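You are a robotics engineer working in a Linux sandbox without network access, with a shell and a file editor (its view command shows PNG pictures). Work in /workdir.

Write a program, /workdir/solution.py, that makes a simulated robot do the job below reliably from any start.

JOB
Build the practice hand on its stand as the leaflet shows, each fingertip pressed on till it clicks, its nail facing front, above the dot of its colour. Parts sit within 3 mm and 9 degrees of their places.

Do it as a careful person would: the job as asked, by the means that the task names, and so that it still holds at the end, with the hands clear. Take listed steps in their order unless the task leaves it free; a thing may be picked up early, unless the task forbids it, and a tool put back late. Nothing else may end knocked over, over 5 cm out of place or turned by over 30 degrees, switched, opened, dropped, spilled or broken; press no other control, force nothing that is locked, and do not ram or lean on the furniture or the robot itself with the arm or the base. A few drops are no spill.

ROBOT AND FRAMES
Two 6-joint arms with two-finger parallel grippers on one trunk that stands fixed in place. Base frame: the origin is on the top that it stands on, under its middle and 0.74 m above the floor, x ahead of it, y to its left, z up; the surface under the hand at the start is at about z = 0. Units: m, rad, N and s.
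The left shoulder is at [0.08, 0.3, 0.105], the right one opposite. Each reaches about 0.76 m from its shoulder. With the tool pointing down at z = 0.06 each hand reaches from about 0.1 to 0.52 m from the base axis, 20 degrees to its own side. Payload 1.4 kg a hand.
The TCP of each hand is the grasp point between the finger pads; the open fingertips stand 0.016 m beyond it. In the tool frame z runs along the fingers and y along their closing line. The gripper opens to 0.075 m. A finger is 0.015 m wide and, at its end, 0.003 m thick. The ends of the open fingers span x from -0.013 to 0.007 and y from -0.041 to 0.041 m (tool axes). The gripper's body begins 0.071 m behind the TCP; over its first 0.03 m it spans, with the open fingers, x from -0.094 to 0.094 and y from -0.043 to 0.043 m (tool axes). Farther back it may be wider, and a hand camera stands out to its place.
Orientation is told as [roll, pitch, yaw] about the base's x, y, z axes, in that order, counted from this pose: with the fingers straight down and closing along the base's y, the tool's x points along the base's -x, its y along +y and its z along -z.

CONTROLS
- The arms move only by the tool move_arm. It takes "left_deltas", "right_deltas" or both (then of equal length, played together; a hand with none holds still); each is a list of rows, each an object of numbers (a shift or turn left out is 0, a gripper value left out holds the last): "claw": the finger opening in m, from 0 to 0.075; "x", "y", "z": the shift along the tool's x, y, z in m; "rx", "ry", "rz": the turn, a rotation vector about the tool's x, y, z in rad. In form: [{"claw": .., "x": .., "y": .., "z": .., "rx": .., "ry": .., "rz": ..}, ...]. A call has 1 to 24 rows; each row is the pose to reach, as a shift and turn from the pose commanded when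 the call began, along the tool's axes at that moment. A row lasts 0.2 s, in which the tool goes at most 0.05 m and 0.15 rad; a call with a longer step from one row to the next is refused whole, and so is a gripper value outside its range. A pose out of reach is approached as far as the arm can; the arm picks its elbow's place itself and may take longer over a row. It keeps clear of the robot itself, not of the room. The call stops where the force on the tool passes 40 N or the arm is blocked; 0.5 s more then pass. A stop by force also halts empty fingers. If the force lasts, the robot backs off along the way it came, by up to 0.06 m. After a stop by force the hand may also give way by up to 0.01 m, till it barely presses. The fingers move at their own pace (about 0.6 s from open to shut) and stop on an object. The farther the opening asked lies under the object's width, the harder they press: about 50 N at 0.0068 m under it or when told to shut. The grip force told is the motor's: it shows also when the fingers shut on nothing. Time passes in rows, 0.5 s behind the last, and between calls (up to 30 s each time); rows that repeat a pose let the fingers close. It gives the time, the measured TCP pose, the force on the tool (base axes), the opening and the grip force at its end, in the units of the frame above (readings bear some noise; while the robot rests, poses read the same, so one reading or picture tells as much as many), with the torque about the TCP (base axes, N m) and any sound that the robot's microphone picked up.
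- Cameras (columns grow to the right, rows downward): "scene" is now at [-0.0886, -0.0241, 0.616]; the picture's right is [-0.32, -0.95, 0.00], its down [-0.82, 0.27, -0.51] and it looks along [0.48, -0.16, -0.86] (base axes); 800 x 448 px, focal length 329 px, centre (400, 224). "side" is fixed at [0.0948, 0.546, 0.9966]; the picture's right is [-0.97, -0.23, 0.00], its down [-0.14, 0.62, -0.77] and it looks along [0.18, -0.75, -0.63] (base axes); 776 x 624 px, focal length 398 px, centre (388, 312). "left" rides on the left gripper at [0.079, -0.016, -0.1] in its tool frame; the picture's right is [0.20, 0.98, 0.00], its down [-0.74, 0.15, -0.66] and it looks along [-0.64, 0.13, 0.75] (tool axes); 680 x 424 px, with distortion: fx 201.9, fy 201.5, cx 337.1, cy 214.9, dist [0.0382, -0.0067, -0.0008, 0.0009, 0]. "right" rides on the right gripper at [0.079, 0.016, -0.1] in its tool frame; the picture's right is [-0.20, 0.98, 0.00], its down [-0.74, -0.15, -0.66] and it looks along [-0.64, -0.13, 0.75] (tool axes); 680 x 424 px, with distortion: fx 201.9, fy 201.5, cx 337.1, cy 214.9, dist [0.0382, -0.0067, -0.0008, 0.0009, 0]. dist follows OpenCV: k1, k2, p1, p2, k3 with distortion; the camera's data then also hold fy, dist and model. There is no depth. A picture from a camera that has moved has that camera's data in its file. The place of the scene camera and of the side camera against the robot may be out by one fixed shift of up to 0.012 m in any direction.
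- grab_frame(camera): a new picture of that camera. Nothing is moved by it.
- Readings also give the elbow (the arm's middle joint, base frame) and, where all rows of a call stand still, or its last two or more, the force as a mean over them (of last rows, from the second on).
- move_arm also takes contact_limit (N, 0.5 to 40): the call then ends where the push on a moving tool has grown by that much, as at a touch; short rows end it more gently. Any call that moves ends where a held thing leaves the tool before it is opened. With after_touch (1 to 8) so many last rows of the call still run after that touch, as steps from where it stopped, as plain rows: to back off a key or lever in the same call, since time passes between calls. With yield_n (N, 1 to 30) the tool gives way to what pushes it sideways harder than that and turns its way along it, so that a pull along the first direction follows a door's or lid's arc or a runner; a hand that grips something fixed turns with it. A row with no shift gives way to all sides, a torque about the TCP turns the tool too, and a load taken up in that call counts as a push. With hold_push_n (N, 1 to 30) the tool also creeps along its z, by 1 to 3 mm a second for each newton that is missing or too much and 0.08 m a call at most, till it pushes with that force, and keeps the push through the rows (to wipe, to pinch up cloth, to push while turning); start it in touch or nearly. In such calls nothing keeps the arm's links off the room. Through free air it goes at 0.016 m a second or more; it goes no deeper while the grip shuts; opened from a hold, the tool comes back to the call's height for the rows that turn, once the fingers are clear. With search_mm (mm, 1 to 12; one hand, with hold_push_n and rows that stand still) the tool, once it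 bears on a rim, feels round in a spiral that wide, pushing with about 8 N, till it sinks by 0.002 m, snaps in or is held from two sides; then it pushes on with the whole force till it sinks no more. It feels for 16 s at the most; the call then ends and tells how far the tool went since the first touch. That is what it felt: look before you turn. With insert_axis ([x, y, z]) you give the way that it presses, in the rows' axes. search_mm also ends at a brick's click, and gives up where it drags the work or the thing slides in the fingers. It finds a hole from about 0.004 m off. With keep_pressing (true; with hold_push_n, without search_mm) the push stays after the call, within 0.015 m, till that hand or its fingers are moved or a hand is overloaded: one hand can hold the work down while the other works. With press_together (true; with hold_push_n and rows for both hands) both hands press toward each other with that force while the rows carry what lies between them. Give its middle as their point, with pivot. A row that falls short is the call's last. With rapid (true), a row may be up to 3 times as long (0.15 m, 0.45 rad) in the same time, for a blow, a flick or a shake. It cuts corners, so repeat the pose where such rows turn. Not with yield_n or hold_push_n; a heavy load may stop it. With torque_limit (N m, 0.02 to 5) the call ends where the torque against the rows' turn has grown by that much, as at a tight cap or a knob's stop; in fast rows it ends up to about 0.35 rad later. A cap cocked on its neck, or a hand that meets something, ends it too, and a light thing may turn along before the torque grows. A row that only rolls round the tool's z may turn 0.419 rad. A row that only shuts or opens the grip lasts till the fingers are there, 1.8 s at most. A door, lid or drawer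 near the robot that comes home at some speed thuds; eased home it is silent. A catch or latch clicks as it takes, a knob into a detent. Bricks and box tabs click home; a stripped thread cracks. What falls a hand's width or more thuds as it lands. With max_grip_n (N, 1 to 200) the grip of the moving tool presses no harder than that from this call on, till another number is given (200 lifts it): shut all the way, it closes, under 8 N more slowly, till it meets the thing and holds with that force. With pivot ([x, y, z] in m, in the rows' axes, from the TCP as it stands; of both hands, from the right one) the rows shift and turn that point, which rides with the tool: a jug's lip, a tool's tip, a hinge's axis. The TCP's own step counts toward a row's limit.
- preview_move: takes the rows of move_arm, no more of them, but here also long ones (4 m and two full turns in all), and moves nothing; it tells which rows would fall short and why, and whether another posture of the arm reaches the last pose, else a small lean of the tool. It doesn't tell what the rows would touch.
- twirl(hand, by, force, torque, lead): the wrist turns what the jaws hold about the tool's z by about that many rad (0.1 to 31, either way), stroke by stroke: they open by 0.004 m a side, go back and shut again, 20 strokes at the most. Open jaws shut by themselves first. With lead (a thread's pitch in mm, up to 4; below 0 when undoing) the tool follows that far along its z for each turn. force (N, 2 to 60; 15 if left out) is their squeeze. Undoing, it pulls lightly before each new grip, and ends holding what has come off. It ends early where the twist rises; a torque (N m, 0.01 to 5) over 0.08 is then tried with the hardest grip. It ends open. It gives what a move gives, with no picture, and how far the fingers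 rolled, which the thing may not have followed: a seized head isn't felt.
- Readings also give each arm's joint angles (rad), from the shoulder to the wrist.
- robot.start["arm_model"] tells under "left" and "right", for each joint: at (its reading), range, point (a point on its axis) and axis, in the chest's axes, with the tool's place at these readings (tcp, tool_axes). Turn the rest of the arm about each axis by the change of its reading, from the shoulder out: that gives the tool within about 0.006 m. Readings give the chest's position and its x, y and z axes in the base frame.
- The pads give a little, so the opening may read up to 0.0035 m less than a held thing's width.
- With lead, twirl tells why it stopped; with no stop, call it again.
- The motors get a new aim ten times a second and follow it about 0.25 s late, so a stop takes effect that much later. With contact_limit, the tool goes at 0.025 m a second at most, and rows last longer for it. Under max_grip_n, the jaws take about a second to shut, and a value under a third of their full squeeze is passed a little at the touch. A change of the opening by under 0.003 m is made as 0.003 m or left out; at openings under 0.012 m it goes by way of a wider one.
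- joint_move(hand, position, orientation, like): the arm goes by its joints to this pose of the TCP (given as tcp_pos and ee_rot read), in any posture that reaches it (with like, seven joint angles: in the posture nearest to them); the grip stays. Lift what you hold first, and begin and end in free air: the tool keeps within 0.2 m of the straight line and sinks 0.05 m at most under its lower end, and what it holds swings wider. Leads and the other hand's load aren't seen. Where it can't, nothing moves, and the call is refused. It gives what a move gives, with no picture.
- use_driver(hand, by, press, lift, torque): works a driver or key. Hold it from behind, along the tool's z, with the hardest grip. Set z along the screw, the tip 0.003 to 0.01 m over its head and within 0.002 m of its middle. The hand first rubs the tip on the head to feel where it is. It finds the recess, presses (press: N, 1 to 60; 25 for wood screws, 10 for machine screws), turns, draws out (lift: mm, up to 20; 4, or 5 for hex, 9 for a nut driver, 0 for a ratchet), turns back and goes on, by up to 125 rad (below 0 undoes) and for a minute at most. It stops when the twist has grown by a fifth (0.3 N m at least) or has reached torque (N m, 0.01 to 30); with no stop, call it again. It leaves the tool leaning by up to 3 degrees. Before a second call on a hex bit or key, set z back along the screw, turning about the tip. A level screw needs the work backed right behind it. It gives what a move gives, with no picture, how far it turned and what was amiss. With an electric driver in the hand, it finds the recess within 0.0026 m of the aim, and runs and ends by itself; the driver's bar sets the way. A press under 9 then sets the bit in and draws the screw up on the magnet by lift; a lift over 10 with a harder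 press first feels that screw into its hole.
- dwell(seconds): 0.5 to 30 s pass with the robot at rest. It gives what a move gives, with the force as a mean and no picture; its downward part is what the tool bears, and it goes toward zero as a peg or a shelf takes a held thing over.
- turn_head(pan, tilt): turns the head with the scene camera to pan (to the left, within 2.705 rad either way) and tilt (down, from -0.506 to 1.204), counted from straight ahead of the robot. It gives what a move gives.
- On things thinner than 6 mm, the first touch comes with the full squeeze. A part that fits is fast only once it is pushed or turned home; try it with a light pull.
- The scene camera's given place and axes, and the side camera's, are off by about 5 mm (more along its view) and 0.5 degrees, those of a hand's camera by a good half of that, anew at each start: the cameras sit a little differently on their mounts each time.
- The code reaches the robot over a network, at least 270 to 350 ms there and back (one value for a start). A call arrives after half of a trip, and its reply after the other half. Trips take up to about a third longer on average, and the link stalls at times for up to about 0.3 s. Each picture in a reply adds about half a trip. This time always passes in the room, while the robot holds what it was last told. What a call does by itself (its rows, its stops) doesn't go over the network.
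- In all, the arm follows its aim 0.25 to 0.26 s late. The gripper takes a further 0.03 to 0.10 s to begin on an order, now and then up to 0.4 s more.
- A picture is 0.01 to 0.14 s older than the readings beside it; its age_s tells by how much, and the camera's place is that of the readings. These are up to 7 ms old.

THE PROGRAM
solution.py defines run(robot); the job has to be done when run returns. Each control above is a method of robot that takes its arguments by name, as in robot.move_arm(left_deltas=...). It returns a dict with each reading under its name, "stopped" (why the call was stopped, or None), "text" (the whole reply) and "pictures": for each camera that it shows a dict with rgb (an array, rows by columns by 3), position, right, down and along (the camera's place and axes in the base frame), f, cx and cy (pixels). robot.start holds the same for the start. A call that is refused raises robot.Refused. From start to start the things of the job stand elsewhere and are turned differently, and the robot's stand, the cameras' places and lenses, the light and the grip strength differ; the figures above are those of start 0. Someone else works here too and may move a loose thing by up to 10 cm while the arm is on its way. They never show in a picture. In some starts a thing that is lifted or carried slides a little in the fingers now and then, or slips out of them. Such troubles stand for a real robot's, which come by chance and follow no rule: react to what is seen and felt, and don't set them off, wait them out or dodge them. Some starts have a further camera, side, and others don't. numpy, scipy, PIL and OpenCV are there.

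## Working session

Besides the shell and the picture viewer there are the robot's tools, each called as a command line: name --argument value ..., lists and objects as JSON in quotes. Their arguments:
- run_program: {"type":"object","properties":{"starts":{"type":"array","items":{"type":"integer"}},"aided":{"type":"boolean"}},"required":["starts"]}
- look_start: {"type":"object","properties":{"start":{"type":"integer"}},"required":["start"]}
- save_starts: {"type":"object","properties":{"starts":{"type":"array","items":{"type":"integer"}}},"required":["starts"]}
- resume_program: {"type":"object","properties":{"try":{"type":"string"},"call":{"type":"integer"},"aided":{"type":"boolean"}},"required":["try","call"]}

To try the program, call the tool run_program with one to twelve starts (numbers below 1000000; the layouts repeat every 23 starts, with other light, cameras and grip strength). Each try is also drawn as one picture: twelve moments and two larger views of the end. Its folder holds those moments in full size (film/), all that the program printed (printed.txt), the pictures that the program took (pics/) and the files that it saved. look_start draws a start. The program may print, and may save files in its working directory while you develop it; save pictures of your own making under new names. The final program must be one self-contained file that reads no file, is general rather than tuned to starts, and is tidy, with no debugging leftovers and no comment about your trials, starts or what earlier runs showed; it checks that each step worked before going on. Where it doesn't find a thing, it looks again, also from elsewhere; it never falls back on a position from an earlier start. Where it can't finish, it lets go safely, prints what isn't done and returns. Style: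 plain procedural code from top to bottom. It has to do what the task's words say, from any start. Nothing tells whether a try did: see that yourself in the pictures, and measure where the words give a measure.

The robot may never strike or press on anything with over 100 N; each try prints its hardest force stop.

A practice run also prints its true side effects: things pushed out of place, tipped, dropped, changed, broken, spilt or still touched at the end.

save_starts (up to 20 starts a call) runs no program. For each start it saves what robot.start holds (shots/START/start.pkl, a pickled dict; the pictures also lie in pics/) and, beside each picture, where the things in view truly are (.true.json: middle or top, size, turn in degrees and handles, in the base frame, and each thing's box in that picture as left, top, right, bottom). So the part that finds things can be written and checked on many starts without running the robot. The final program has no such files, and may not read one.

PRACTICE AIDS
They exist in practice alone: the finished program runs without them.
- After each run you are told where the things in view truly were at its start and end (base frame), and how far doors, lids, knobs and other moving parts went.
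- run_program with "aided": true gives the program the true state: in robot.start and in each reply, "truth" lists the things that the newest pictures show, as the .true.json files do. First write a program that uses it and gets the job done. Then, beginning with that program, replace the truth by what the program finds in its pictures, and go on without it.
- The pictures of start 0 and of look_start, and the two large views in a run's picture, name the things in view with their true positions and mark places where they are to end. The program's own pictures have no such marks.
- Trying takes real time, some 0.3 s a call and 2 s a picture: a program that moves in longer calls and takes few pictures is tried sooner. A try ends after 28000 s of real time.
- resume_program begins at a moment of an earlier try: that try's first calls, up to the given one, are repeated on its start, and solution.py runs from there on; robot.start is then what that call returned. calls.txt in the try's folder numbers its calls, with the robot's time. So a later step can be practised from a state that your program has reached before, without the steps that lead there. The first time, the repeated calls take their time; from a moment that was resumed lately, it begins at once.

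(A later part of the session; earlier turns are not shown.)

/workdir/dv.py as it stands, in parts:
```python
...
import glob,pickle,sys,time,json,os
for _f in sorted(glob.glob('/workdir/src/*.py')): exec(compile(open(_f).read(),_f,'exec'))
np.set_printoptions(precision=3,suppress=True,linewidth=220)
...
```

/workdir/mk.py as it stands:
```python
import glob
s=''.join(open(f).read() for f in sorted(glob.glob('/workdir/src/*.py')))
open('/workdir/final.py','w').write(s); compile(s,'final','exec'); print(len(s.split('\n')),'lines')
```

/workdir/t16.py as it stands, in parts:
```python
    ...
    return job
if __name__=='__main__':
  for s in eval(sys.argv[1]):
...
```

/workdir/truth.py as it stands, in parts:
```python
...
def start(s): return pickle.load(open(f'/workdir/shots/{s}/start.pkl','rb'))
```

```bash
cd /workdir && cat > wrap.py <<'E'
"wraps long lines, leaving the syntax tree as it is"
import ast,io,re,textwrap,tokenize
W=120
COST={',':0,'for':-1,'if':0,'else':1,'and':1,'or':0.5,'|':2,'&':2,'+':2,'-':2.5,'*':4,'@':4.5,'<':3,'>':3}
def breaks(src,row):
    "candidates (cost, column, indent) in a line; indent None at depth 0"
    toks=[t for t in tokenize.generate_tokens(io.StringIO(src).readline)]; stack=[]; out=[]; infor=0
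    for i,t in enumerate(toks):
        if t.start[0]>row: break
        if t.string=='for': infor=1
        if t.string=='in': infor=0
        if t.start[0]==row and t.string in COST and t.type!=tokenize.STRING and toks[i-1].end[0]==row:
            line=t.line; spaced=line[t.start[1]-1]==' ' and line[t.end[1]]==' '
            if t.string==',' and not infor and toks[i+1].start[0]==row and toks[i+1].string not in(')','\n'): out.append((0,t.end[1]+1,list(stack)))
            elif t.string!=',' and spaced: out.append((COST[t.string],t.start[1],list(stack)))
        if t.type==tokenize.OP and t.string in '([{': stack.append(t.end[1])
        elif t.type==tokenize.OP and t.string in ')]}': stack.pop()
    return out
def wrap(src):
    skip=set()
    while True:
        L=src.split('\n'); k=next((k for k,l in enumerate(L) if len(l)>W and l not in skip),None)
        if k is None: return src
        l=L[k]; pad=' '*(len(l)-len(l.lstrip()))
        if l.lstrip().startswith('"""') or l.endswith('"""'):
            a=k
            while not L[a].lstrip().startswith('"""'): a-=1
            b=k
            while not L[b].endswith('"""'): b+=1
            L[a:b+1]=textwrap.wrap(' '.join(x.strip() for x in L[a:b+1]),W,initial_indent=pad,subsequent_indent=pad,break_on_hyphens=False)
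        elif l.lstrip().startswith('#'): L[k:k+1]=textwrap.wrap(l.lstrip()[2:],W,initial_indent=pad+'# ',subsequent_indent=pad+'# ')
        elif '  # ' in l: c=l.split('  # ')[1]; L[k:k+1]=[pad+'# '+c[0].upper()+c[1:]+'.',l.split('  # ')[0]]
        else:
            best=None; m=re.match(r'\s*(return |[\w\[\]\', ():*.]+? [-+*|]?= )',l)
            for cost,col,stack in breaks(src,k+1):
                if stack: two=[l[:col].rstrip(),' '*stack[-1]+l[col:]]
                elif m and col>m.end() and l.count('(')+l.count('[')+l.count('{')==l.count(')')+l.count(']')+l.count('}'): two=[l[:m.end()]+'('+l[m.end():col].rstrip(),' '*(m.end()+1)+l[col:]+')']
                else: continue
                if len(two[0])>W or len(two[1])>=len(l): continue
                c=cost+5*max(len(stack),0.6)+9*(len(two[1])>W)+abs(len(two[0])-len(two[1]))/40
                if best is None or c<best[0]: best=c,two
            if best: L[k:k+1]=best[1]
            else: skip.add(l); print('LONG',l)
        src='\n'.join(L)
def tree(s): return re.sub(r'(\\n| )+',' ',ast.dump(ast.parse(s)))
if __name__=='__main__':
    import glob,difflib
    for f in sorted(glob.glob('/workdir/src/*.py')):
        s=open(f).read(); w=wrap(s); assert tree(s)==tree(w),f; open(f,'w').write(w)
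        print('\n'.join(x[1:] for x in difflib.unified_diff(s.split('\n'),w.split('\n'),n=0,lineterm='') if x[0]=='+' and x[:3]!='+++'))
E
rm -rf old/src_052; cp -r src old/src_052; python3 wrap.py
```

```text
MASSES = ((1, [0, 0, 0.13], 1.0), (2, [-0.05, 0, 0.13], 0.9),
          (3, [0, 0, 0.06], 0.45), (4, [0.04, 0, 0], 0.4), (5, [0, 0, 0.06], 0.8))
    return sum(torques(frames, frames[k][..., :3, :3] @ middle + frames[k][..., :3, 3],
                       -9.81 * mass * EZ) * (np.arange(6) <= k)
    return pose(Rotation.from_euler('xyz', reading[hand + '_ee_rot']).as_matrix() @ POINTING_DOWN,
                reading[hand + '_tcp_pos'])
    own = ((owner[:n] == k) & ((colour[:n] == inner) | mark[edge])
           & (depth[:n] > point[:, 2] - np.where(mark[edge], 0.006, 0.02)))
    u, v = cv2.initUndistortRectifyMap(K, np.array(picture.get('dist', np.zeros(5)), float),
                                       None, K, (w, h), cv2.CV_32FC1)
    rgb = cv2.remap((picture['rgb'] + np.float32(4)) / tint.astype(np.float32),
                    u, v, cv2.INTER_CUBIC, borderMode=cv2.BORDER_REPLICATE)
FINGERS = {'thumb': (30, 10.75), 'index finger': (50, 9.0), 'long finger': (62, 9.0),
           'ring finger': (50, 9.0), 'little finger': (34, 8.0)}
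TIPS = {'red tip': (RED, 9.6), 'pink tip': (PINK, 8.1), 'yellow tip': (YELLOW, 8.1),
        'teal tip': (TEAL, 8.1), 'blue tip': (BLUE, 7.67)}
NAIL = [(9, 3.0, -7.9, 0.55), (11, 5.95, -7.75, 1.9), (18, 7.05, -7.7, 3.05),
        (26, 6.65, -7.3, 2.65), (32, 4.95, -7.0, 1.25), (35, 2.5, -6.7, 0.2), (36, 0.8, -6.8, 0.2)]
WRIST = [(0, 28.8, 19.65), (1.5, 29.9, 20.45), (10.6, 29.15, 19.8),
         (22.2, 27.8, 18.85), (32.7, 27.6, 17.8), (42, 27.9, 17.0)]
PALM = [(0, 27.6, 16.9, 0), (5.7, 29.6, 16.75, 0.1), (19.2, 35.5, 16.4, 1.6),
        (40.4, 41.05, 15.6, 0), (61.7, 45.05, 14.9, 0), (79.8, 45.9, 12.9, 0.1), (82, 43.3, 10.7, 0)]
THUMB_BALL = [(8, 9.4, 9.4, 26.0), (17.3, 17.05, 14.9, 33.9), (32, 17.8, 14.0, 51.2),
              (42.2, 14.8, 12.6, 57.8), (50, 11.1, 10.9, 61.0)]
JAW = np.array([(-66, -94, 7, 14, 26), (-49, -94, 6, 12, 26.5), (-36, -65, 6, 9, 20),
                (-27, -50, 6, 7, 15.5), (-9, -27, 6, 4.5, 6.5), (16, -6.5, 5, 2.8, 2.8)])
          **{name: ('finger holder', shift(x * MM, 50 * MM, 2 * MM))
             for name, x in zip(FINGERS, (-39, 78, 39, -78, 0))},
    for key, points in (('hull', shape['bulk']),
                        ('coloured',
                         np.vstack([points for colour, points in pieces + list(extra) if colour != STEEL]))):
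    marks += [(colour, WHITE, ring(0, 8.5, 8.5, 8.5, x, -36), 0)
              for (colour, _), (x, _, _) in zip(TIPS.values(), SOCKETS.values())]
    """Points of the sheet (x, height) on its leaning board; its drawing of the stand's dots lies where the stand has
    them."""
    marks = [(colour, WHITE, on_leaflet(ring(0, 8, 7, 7, x, 7)), 0)
             for (colour, _), x in zip(TIPS.values(), (57, 32, 12, -8.5, -29))]
              for size, *at in ((1, -275, 149), (1.08, -175.5, 126.5),
                                (0.84, -73.5, 122), (0.85, -149, 4), (0.6, -274.5, -1.5))]
    return built([(SKIN, loft([(z, a, b, b * 0.999) for z, a, b in WRIST])), peg(WRIST_TENON)],
                 hole(PALM_TENON, SKIN, 0, 0, 42))
    nail = np.vstack([np.c_[t * w * girth / 8, (y + curl * t * t + back) * girth / 8, z + 0 * t]
                      for z, w, y, curl in NAIL]) * MM
    rims = [np.array([(back, 0, z), (front, 0, z), (back, thin, z), (front, thick, z)]) * [MM, side * MM, MM]
            for z, back, front, thin, thick in JAW]
SHAPES = {'leaflet': leaflet_shape(), 'stand': stand_shape(),
          'finger holder': holder_shape('finger holder'), 'palm holder': holder_shape('palm holder'),
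ARM_DOUBT = (np.array([12, 6, 10, 25, 28, 36, 6, 3, 2, 3, 3, 0, 2.5, 1.5, 4, 3, 3, 3, 0.8, 0.7, 0.7, 1.5, 1.5, 1.5])
             * 0.001)
    job = dict(robot=robot, arms={}, things={}, room=[], clutter=np.zeros((1, 1), np.float32),
               random=np.random.default_rng(0), clicks=0,
        job['arms'][hand] = dict(at=slice(24 * k, 24 * k + 24), fix=np.zeros(24),
                                 way=np.zeros(6), lag=np.array([-PLAY, PLAY]),
                                 effort=np.zeros(6), aim=None, aim_known=False,
                                 last_look=None, tints=[], holds=None, refused=[])
    job['clicks'] += any(line.startswith('heard') and ('snap' in line or 'click' in line)
                         for line in reading['text'].split('\n'))
    return ({hand: job['arms'][hand]['fix'] for hand in HANDS},
            {name: job['things'][name]['pose'] for name in known(job)})
            spreads[name] = norm([spread[:3].max(), spread[3:5].max() * shape['radius'],
                                  0.0008]) / max(norm(points).mean(), 0.08) * view['f'][0]
        change = job['random'].multivariate_normal(np.zeros(len(job['cov'])), job['cov'] * (attempt > 0),
                                                   method='eigh', check_valid='ignore')
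            widths = {name: np.clip(1.2 + 1.3 * spread, 0.8, 12) ** (1 - k / (rounds - 1)) * 0.8 ** (k / (rounds - 1))
                      for name, spread in spreads.items()}
    return dict(prepare(shot['picture'], np.median(job['arms'][hand]['tints'], 0)),
                hand=hand, shot=shot, camera=camera_of(job, hand))
    """Fit each guess (name, what it rides on, pose) to the pictures; gives the shares of outline borne out, and the
    poses."""
    shares, _ = try_guesses(job, shots, [(name, thing['on'], thing['pose'] @ spin(EZ, angle)) for angle in angles],
                            doubt(1, 0.2, tilt=2), STEEL)
        before, after = (np.array([len(each['lines'][name]['uv']), each['lines'][name]['weight'].sum()])
                         for each in (view, trial))
                       + [string_of_balls((-44, 0, -110, 34), (-44, 0, -185, 34), 4),
                          string_of_balls((-88, -25, -98, 13), (-88, 25, -98, 13), 3)])
CAMERA_BALLS = (string_of_balls((-15, 0, -135, 8), (65, 16, -120, 8), 6),
                string_of_balls((88, 17, -113, 24), (0, 0, 0, 0), 1))
JAW_OUTLINE = np.vstack([string_of_balls((0, -2, 10, 5), (-55, 16, -42, 0), 4),
                         string_of_balls((-2, 6, -28, 9), (-5, 14, -65, 13), 2)])
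                         + [string_of_balls((-75, 0, -96, 15), (-45, 0, -180, 30), 4),
                            string_of_balls((-18, 0, -126, 0), (85, 19, -111, 12), 4)])
ARM_ZONES = [((4, -74, 39), (4, 74, 39), 42), ((10, 0, -4), (10, 0, -2), 59),
             ((11, 0, 19), (-11, 0, 279), 42), ((10, 0, -10), (-100, 0, 200), 90)]
        a, b, r, x0, y0 = (np.interp(z, rows[:, 0], rows[:, k]) if np.ptp(rows[:, k]) else rows[0, k]
                           for k in range(1, 6))
        nearest = np.minimum(nearest,
                             np.hypot(np.maximum(side, 0), np.maximum(end, 0)) + np.minimum(np.maximum(side, end), 0))
    return dict(lofts=shape['lofts'], middle=carry(T, shape['centre']),
                radius=shape['radius'], back=inverse(T), margin=margin)
        row, column = np.nonzero(((balls[near, :, :3] - thing['middle']) ** 2).sum(-1)
                                 < (balls[near, :, 3] + reach) ** 2)
            np.minimum.at(room, near[row],
                          distance(thing['lofts'], carry(thing['back'], close[:, :3])) - close[:, 3] - thing['margin'])
    """The room that an arm has to the robot's own zones while the other one is parked; the last centimetre counts for
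    little."""
    rooms += [zone_room(arm, T, zone)
              for T, zone in zip([FOOT[OTHER[hand]], *other[:3], np.eye(4), np.eye(4)], ARM_ZONES + POLE_ZONES)]
        note(job, job['robot'].joint_move(hand=hand, position=list(reading[hand + '_tcp_pos']),
                                          orientation=list(reading[hand + '_ee_rot'])))
    """The lead that joints need to go their way (1 or -1), or to rest midway (0); the shoulder's grows with its
    load."""
    return arm['lag'].mean(0) + way * np.diff(arm['lag'],
                                              axis=0)[0] / 2 * (1 + SHOULDER * (0.095 * abs(loads(q)) - 0.58))
    return backward(foot_of(job, hand), np.array([pose(now[:3, :3] @ turn(about * t), now[:3, 3] + way * t)
                                                  for t in np.arange(1, count + 1) / count]))
        aims.append(q - misreading(arm) - sag(q, arm['effort']) + BACKLASH * arm['way']
                    + lag_of(arm, np.clip((q - above) / 0.003, -1, 1), q) + arm['effort'] / STIFFNESS)
        for pitch, way in product((0, 2.5, -2.5), (back, EZ + back, EZ, EZ - out, EZ + out,
                                                   EZ + back - side, EZ + back + side, side, -side)):
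            leg = backward(foot, np.array([pose(turn(across * pitch * d) @ T[:3, :3], T[:3, 3] + d * unit(way))
                                           for d in steps]))
            gain = np.where(worst >= min(0.5 * room[0], room[0] - 0.001),
                            room + 3 * (worst - room[0]) - risk - 0.04 * steps, -np.inf)
    """Corners (joint angles) of a way from start to goal that has the wanted room except near its ends; None if none is
    found."""
                farthest = next(n for n in range(len(corners))[::-1]
                                if n == 0 or is_free(between(way[-1], corners[n])).all())
    corners = next(filter(None, (find_way(job, hand, joints_of(job, hand), goal, gap, wanted)
                                 for wanted in (0.027, 0.018, 0.012, 0.007))), None)
    """Travel to the free air nearest to a tool pose, have a look there, and go the rest of the way; aim gives the pose
    as it is now known."""
    """Where a part can be held: height (mm), turn of the closing line from front-to-back (degrees), depth in the jaws
    (mm), cost."""
        return [(z, around, depth, 0.5 * (around > 0) + 0.5 * (around % 90 > 0))
                for z in (32, 22) for around in (0, 60, 75, 90, 105, 120) for depth in (1, 8)]
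    """Tool poses in a part's axes that hold it, with the width between the jaws, a cost, and whether it bears a push
    from below."""
        # The palm widens above its heel, which only the jaws' front edges can take.
        ahead = 0.5 + 0.2 * depth if z else -5.5
            each = shift(0, 0, z * MM) @ spin(EZ, (around + half_turn) * DEG) @ leans @ shift(ahead * MM, 0,
                                                                                              -depth * MM)
            opened, shut = (clearance(part, balls_at(each, gripper_balls('left', width + more)), 0.01)
                            for more in (0.008, -0.004))
            costs.append(cost + 0.6 * skew_of(each[fits]) + ((tilts[fits] - 10) / 60) ** 2
                         + 2.5 * np.exp(-((tilts[fits] - END_ON) / 20) ** 2))
    return dict(tool=np.concatenate(tools), width=np.concatenate(widths),
                cost=np.concatenate(costs), firm=np.concatenate(firm))
    stages = [(tools[rows], opening), (tools[rows] @ shift(0, 0, -BACK_OFF), opening),
              (shift(0, 0, peg_length(name) + 0.012) @ tools[rows], -0.001)]
                room[some] = np.minimum(room[some],
                                        room_for(job, hand, q[some], width + 2 * opening, NO_LOAD, obstacles, 0.012))
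    cost += (0.3 * norm(effort[:, 3:]) + 15 * stretch ** 2
             + pressed * (5 * skew_of(held) + 8 * ramp(held[:, 2, 2], -0.5, 0)))
        cost += 25 * stretch ** 2 + 2.5 * np.maximum(1.2 - angles[0, :, 2], 0) + 15 * ramp(-mouth[1] / mouth[2],
                                                                                           0.85, 1.1)
CORNER_BALLS = np.array([(5, 0, 16, 1000), (-94, 0, -49, 1000), (88, 0, -113, 1000), (-44, 50, -79, 1000),
                         (-44, -50, -79, 1000)]) * MM, np.array([0, 0, 24, 12, 12]) * MM
            and distance(SHAPES[name]['lofts'][:1],
                         carry(inverse(where(job, name)), place[None]) * [1, 1, 0] - 0.005 * EZ) < 0]
    """Random spots, on the holders or between what stands on the table, that are level within one radius and free
    within another."""
    """Some places where a part can be left to be taken anew: in its socket on the holder, standing, or lying on the
    side that it lay on. The palm can also lie across the top of the wrist, which is high enough for a jaw to get under
    it."""
    places = [dict(on=STORES[name][0], seat=STORES[name][1] @ spin(EZ, half), socket=True, cost=3)
              for half in (0, np.pi) if name not in TIPS]
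            seats = [shift(*spot) @ spin(EZ, yaw) @ pose(R, -middle)
                     for yaw in (np.arange(6) + job['random'].random()) * 60 * DEG]
        chains = [chains[source[grip[k]]] + [(source[grip[k]], grip[k], k)]
                  if better[k] else chains[k] for k in range(len(costs))]
    """The moves (hand, grip, place) that bring a part to its seat; empty if there are none. A tip may be left on its
    stud, to be pressed on with another grip."""
        costs = np.vstack([costs] + [np.concatenate([grip_costs(job, hand, name, grips, place) for hand in HANDS])
                                     for place in places[len(costs):]])
            cost, chain = cheapest_chain(costs, np.float32(np.tile(grips['cost'], 2)),
                                         np.float32([place['cost'] for place in places]), goals)
            return [(HANDS[grip // count], {key: value[grip % count] for key, value in grips.items()}, places[b])
                    for _, grip, b in chain]
                  for swivel, side in ((1.3, 1), (0.6, 1), (-0.1, 1), (-0.75, 1), (-0.5, -1), (0.4, -1))]
           for hand in HANDS}
    follow(job, hand,
           backward(foot_of(job, hand),
                    np.array([pose(turn(-across * 3.6 * h) @ now[:3, :3], now[:3, 3] + h * EZ) for h in height])))
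    """Joint angles that show the target to the hand's camera from about that side (a unit vector); None if there are
    none."""
    cost = (2 * norm(back - side) + norm((q - joints_of(job, hand)) * JOINT_REACH)
            + 0.5 * norm(ray - unit(EZ - 0.25 * EY)))
    depth, colour = (cv2.resize(x.reshape(uv.shape[:2]).astype(np.float32), (w, h), interpolation=cv2.INTER_NEAREST)
                     for x in (depth.clip(0, 9), colour))
    return np.where((sample(view['free'], uv) > local[..., 2] - 0.004) & (local[..., 2] > 0.02),
                    sample(image, uv), np.float32('nan'))
    return np.mean([patch_mean(layer, step, x * MM, -36 * MM, 0.004, 0.004)
                    for layer, (x, _, _) in zip(layers, SOCKETS.values())], 0)
    foreign = np.max([ramp(light, -0.2, -0.1), ramp(light, -1.0, -1.2), ramp(view['depth'], 0.15, 0.25)],
                     0) * ~grown(view['like'][SKIN] > 0.3, 1)
    return [dict(score=score, pose=T, names=names, local=carry(inverse(view['camera']), T[:3, 3]))
            for score, T, names in sightings if score > 0.4]
    sightings = [each for each in sightings if name in each['names']
                 and all(norm(each['pose'][:2, 3] - T[:2, 3]) > 0.11 for T in taken)]
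        groups.append([lead] + [each for each, d in zip(sightings, offsets) if each is not lead
                                and norm(d[:2]) < 0.085 and np.cos(fold * d[5]) > np.cos(fold * 0.3)])
            put(job, name, None, pose(group[0]['pose'][:3, :3], [*group[0]['pose'][:2, 3], PLATES[name] * MM]),
                doubt(40, 6, 0.05, 0.1))
            correct(job, T[:3, :3] @ slopes_in_camera(job, view['hand'], each['name'])[:3],
                    each['local'] - T[:3, 3], noise)
    tries = [(name, T @ spin(EZ, half) @ shift(0, 0, PLATES[name] * MM))
             for name in HOLDERS for T in places for half in (0, np.pi)]
            bare, parts = ([(SHAPES[name], T)] + gripper,
                           [(SHAPES[part], T @ S) for part, (on, S) in STORES.items() if on == name])
            counts[k] = counts[k] + np.array([backing(view, bare, 0)]
                                             + [backing(view, parts + bare, n) for n in range(len(parts))])
        put(job, name, None, tries[4 * k + 2 * (k ^ swapped) + merit[k, k ^ swapped].argmax()][1],
            doubt(4, 1, 0.05, 0.1))
        counts = counts + np.array([(filling if name in job['placed'] else backing)(view, placed, order.index(name))
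                                    for name in names])
        seen = seen_at(view, grid,
                       np.where(np.isnan(image), image, cv2.dilate(np.nan_to_num(image), np.ones((3, 3), np.uint8))))
    reach = [(normal @ turns).astype(np.float32) @ points.T
             for normal, points in zip(normals, [coloured] * len(planes) + [whole])]
        places = np.linalg.solve(weighted.transpose(0, 2, 1) @ normals + np.eye(3),
                                 weighted.transpose(0, 2, 1) @ left[..., None])[..., 0]
        turns = np.vstack([best, np.repeat(best, 9, 0)
                           @ Rotation.from_rotvec(random.normal(0, spread, (2700, 3))).as_matrix()])
        tried = ((distance, viewpoint(job, hand, target, distance, side))
                 for distance in least + np.array([0, 0.03, 0.06, 0.1, 0.15, 0.21, 0.28]))
    ways = {hand: [nearest(hand, side) for side in sides(unit((FOOT[hand][:3, 3] - target) * [1, 1, 0]))]
            for hand in HANDS}
        job['room'] = guard + [post(*spot['middle'][:2], 0, 0.04 + spot['radius'], spot['radius'])
                               for spot in spots if spot['share'] > 0.6]
        close = close_shots(job, seen[-1],
                            lambda home: [EZ] + [unit(EZ + turn(EZ * angle) @ home) for angle in (1.2, 0, -1.2)])
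    corners = [carry(where(job, name), SHAPES[name]['hull'])
               for name in names] + [foot[:3, 3] for foot in FOOT.values()]
    """Map how high the things reach that are no part of the job; pale ones do not show, and may stand anywhere outside
    the work area."""
    job['clutter'] = np.maximum((filled * levels[:, None, None]).max(0),
                                0.1 * ramp(outside, 0.11, 0.2)).astype(np.float32)
    """Look, and make sure that a thing is where it is taken to be, or at least near by; parts may have come to lean in
    their sockets."""
        if support(view, part) < 0.25 and search_near(job, view, part, where(job, part),
                                                      doubt(1.5, 4, tilt=6), 40, 0.45):
    searches = ((max(0.35, 0.87 * arm['support']), near, 14),
                (0.7 * arm['support'], far, 50, 0.42), (0.55 * arm['support'], far, 100, 0.42))
        if not any(support(view, name) < poor and search_near(job, view, name, where(job, hand), *search)
                   for poor, *search in searches):
               haven=dict(on=thing['on'], seat=thing['pose' if loose else 'seat'],
                          socket=not loose, final=False, cost=3.5 * loose))
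        trim(job, hand, job['things'][name]['pose'] @ lead,
             nudged(goal, -(height + 0.001) * drift), allowed, drift=drift)
    require(norm(now[3:5]) < 4 * DEG and job['arms'][hand]['gap'] > 0.008,
            f'the {name} is not held level over its place')
        follow(job, hand, np.linspace(q, q + SHOULDER * turn_by, int(abs(turn_by) * lever / 0.003) + 2)[1:],
               in_free_air=False)
    """Push a held part down as it is now turned: each step is a height, a downward force, two sideways forces and a
    twist."""
         [(end @ shift(0, 0, height), np.array([x + slant * down, y, -down, 0, 0, twist]))
          for height, down, x, y, twist in steps])
    """Ease a part from the mouth of its socket down towards its seat, wiggling where it catches; tells whether it is
    in. A tip goes only part of the way, and must then bear a light push."""
        if land(job, hand, name, on, turned, depth, 0.00035, aside) < entered and slide_home(job, hand, name,
                                                                                             on, turned):
    back_away(job, hand,
              opening_for(job, hand, name, where(job, hand), arm['gap'] + 0.0008, LEEWAY if place['final'] else SLACK))
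    grip = dict(tool=inverse(job['things'][name]['pose'])[None],
                width=np.array([arm['gap']]), firm=np.array([arm['grip']['firm']]))
    rooms = np.array([clearance(others, np.insert(points + share * ways[:, None] + 0.003 * EZ, 3, 0, 2))
                      for share in (0, 0.3, 0.6, 1)])
    """The first and the last tool pose of a stroke with which the shut jaws shift a part so far; None if there is no
    room for one."""
    tools = np.array([pose(turn(lean) @ turn(EZ * random.uniform(0, 2 * np.pi)) @ POINTING_DOWN) @ shift(0, 0, -0.016)
                      for lean in leans])
        room[some] = np.minimum(room[some], room_for(job, hand, backward(foot, stage[some]), 0,
                                                     NO_LOAD, surroundings(job, hand, [name])))
    best = np.where(room > 0.003, 0.005 / np.maximum(room, 0.003) + norm(leans)
                    + 3 * np.maximum(1 - backward(foot, strokes[0])[:, 2], 0), np.inf).argmin()
    return close_shots(job, carry(stand, 0.14 * EZ),
                       lambda _: [unit(EZ + side * stand[:3, 1]) for side in (-1, 1)], 0.21)
    """Do what is left of the leaflet's steps; a part that cannot be taken yet gets a second turn after the others of
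    its step."""
```

```bash
cd /workdir && ls && wc -l src/*.py && python3 mk.py && python3 lint.py && wc -l final.py && awk 'length>120' final.py | wc -l
```

```text
__pycache__
armdata.pkl
armfit.py
armfit2.py
armfit3.py
ba.py
ba0.pkl
ba1.pkl
body1.pkl
calib.py
calib2.py
cams0.pkl
cv.py
dev.py
dv.py
e1.py
e2.py
e3.py
e4.py
e5.py
e6.py
e7.py
ed.py
final.py
gripcams.pkl
gv.pkl
kz.py
kz2.py
kz3.py
kz4.py
kz5.py
kz6.py
kz7.pkl
kz7.py
kz8.py
kzbox.pkl
kzfit.pkl
lg.py
lib0.py
lint.py
ls.py
mk.py
mkviews.py
o1
o2
old
p16.sh
par.json
pics
pl.sh
rp.py
rs.py
runs
sba.py
shapes0.py
shots
showpar.py
sl.py
solution.py
src
st
start0
sv.py
sv1.pkl
sv2.pkl
sv_last.pkl
svv.py
t1.py
t10.py
t11.py
t12.py
t13.py
t14.py
t15.py
t16.py
t17.py
t18.py
t19.py
t2.py
t20.py
t21.py
t22.py
t23.py
t24.py
t25.py
t26.py
t27.py
t28.py
t29.py
t3.py
t30.py
t31.py
t32.py
t33.py
t34.py
t35.py
t36.py
t37.py
t38.py
t39.py
t4.py
t40.py
t41.py
t42.py
t43.py
t44.py
t45.py
t46.py
t47.py
t48.py
t5.py
t50.py
t51.py
t52.py
t53.py
t54.py
t55.py
t56.py
t57.py
t58.py
t59.py
t6.py
t60.py
t61.py
t62.py
t63.py
t64.py
t7.py
t8.py
t9.py
tl.py
truth.py
tv.py
v
views0.pkl
views1.pkl
wrap.py
xl.py
zv.py
    88 src/a_math.py
    95 src/b_arm.py
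   163 src/c_sight.py
    39 src/d_view.py
   154 src/e_shapes.py
   358 src/f_track.py
   163 src/g_room.py
   144 src/h_move.py
   128 src/i_plan.py
   219 src/i_regrip.py
    45 src/j_find.py
   201 src/j_plates.py
   186 src/j_spots.py
   281 src/k_hands.py
    51 src/l_shove.py
   148 src/m_run.py
  2463 total
2464 lines
unused ['run']
twice []
try_guesses unused locals {'count'}
keys never read ['claw']
longest [120, 120, 120, 120, 120, 120, 120, 120]
["        print(f'Trouble in {step.__name__}: {trouble}.')", "        print('The practice hand is built.')", "        print('Not done: ' + (', '.join(name for name in SEATS if name not in job['done']) or 'parking the arms') + '.')"]
2463 final.py
0
```

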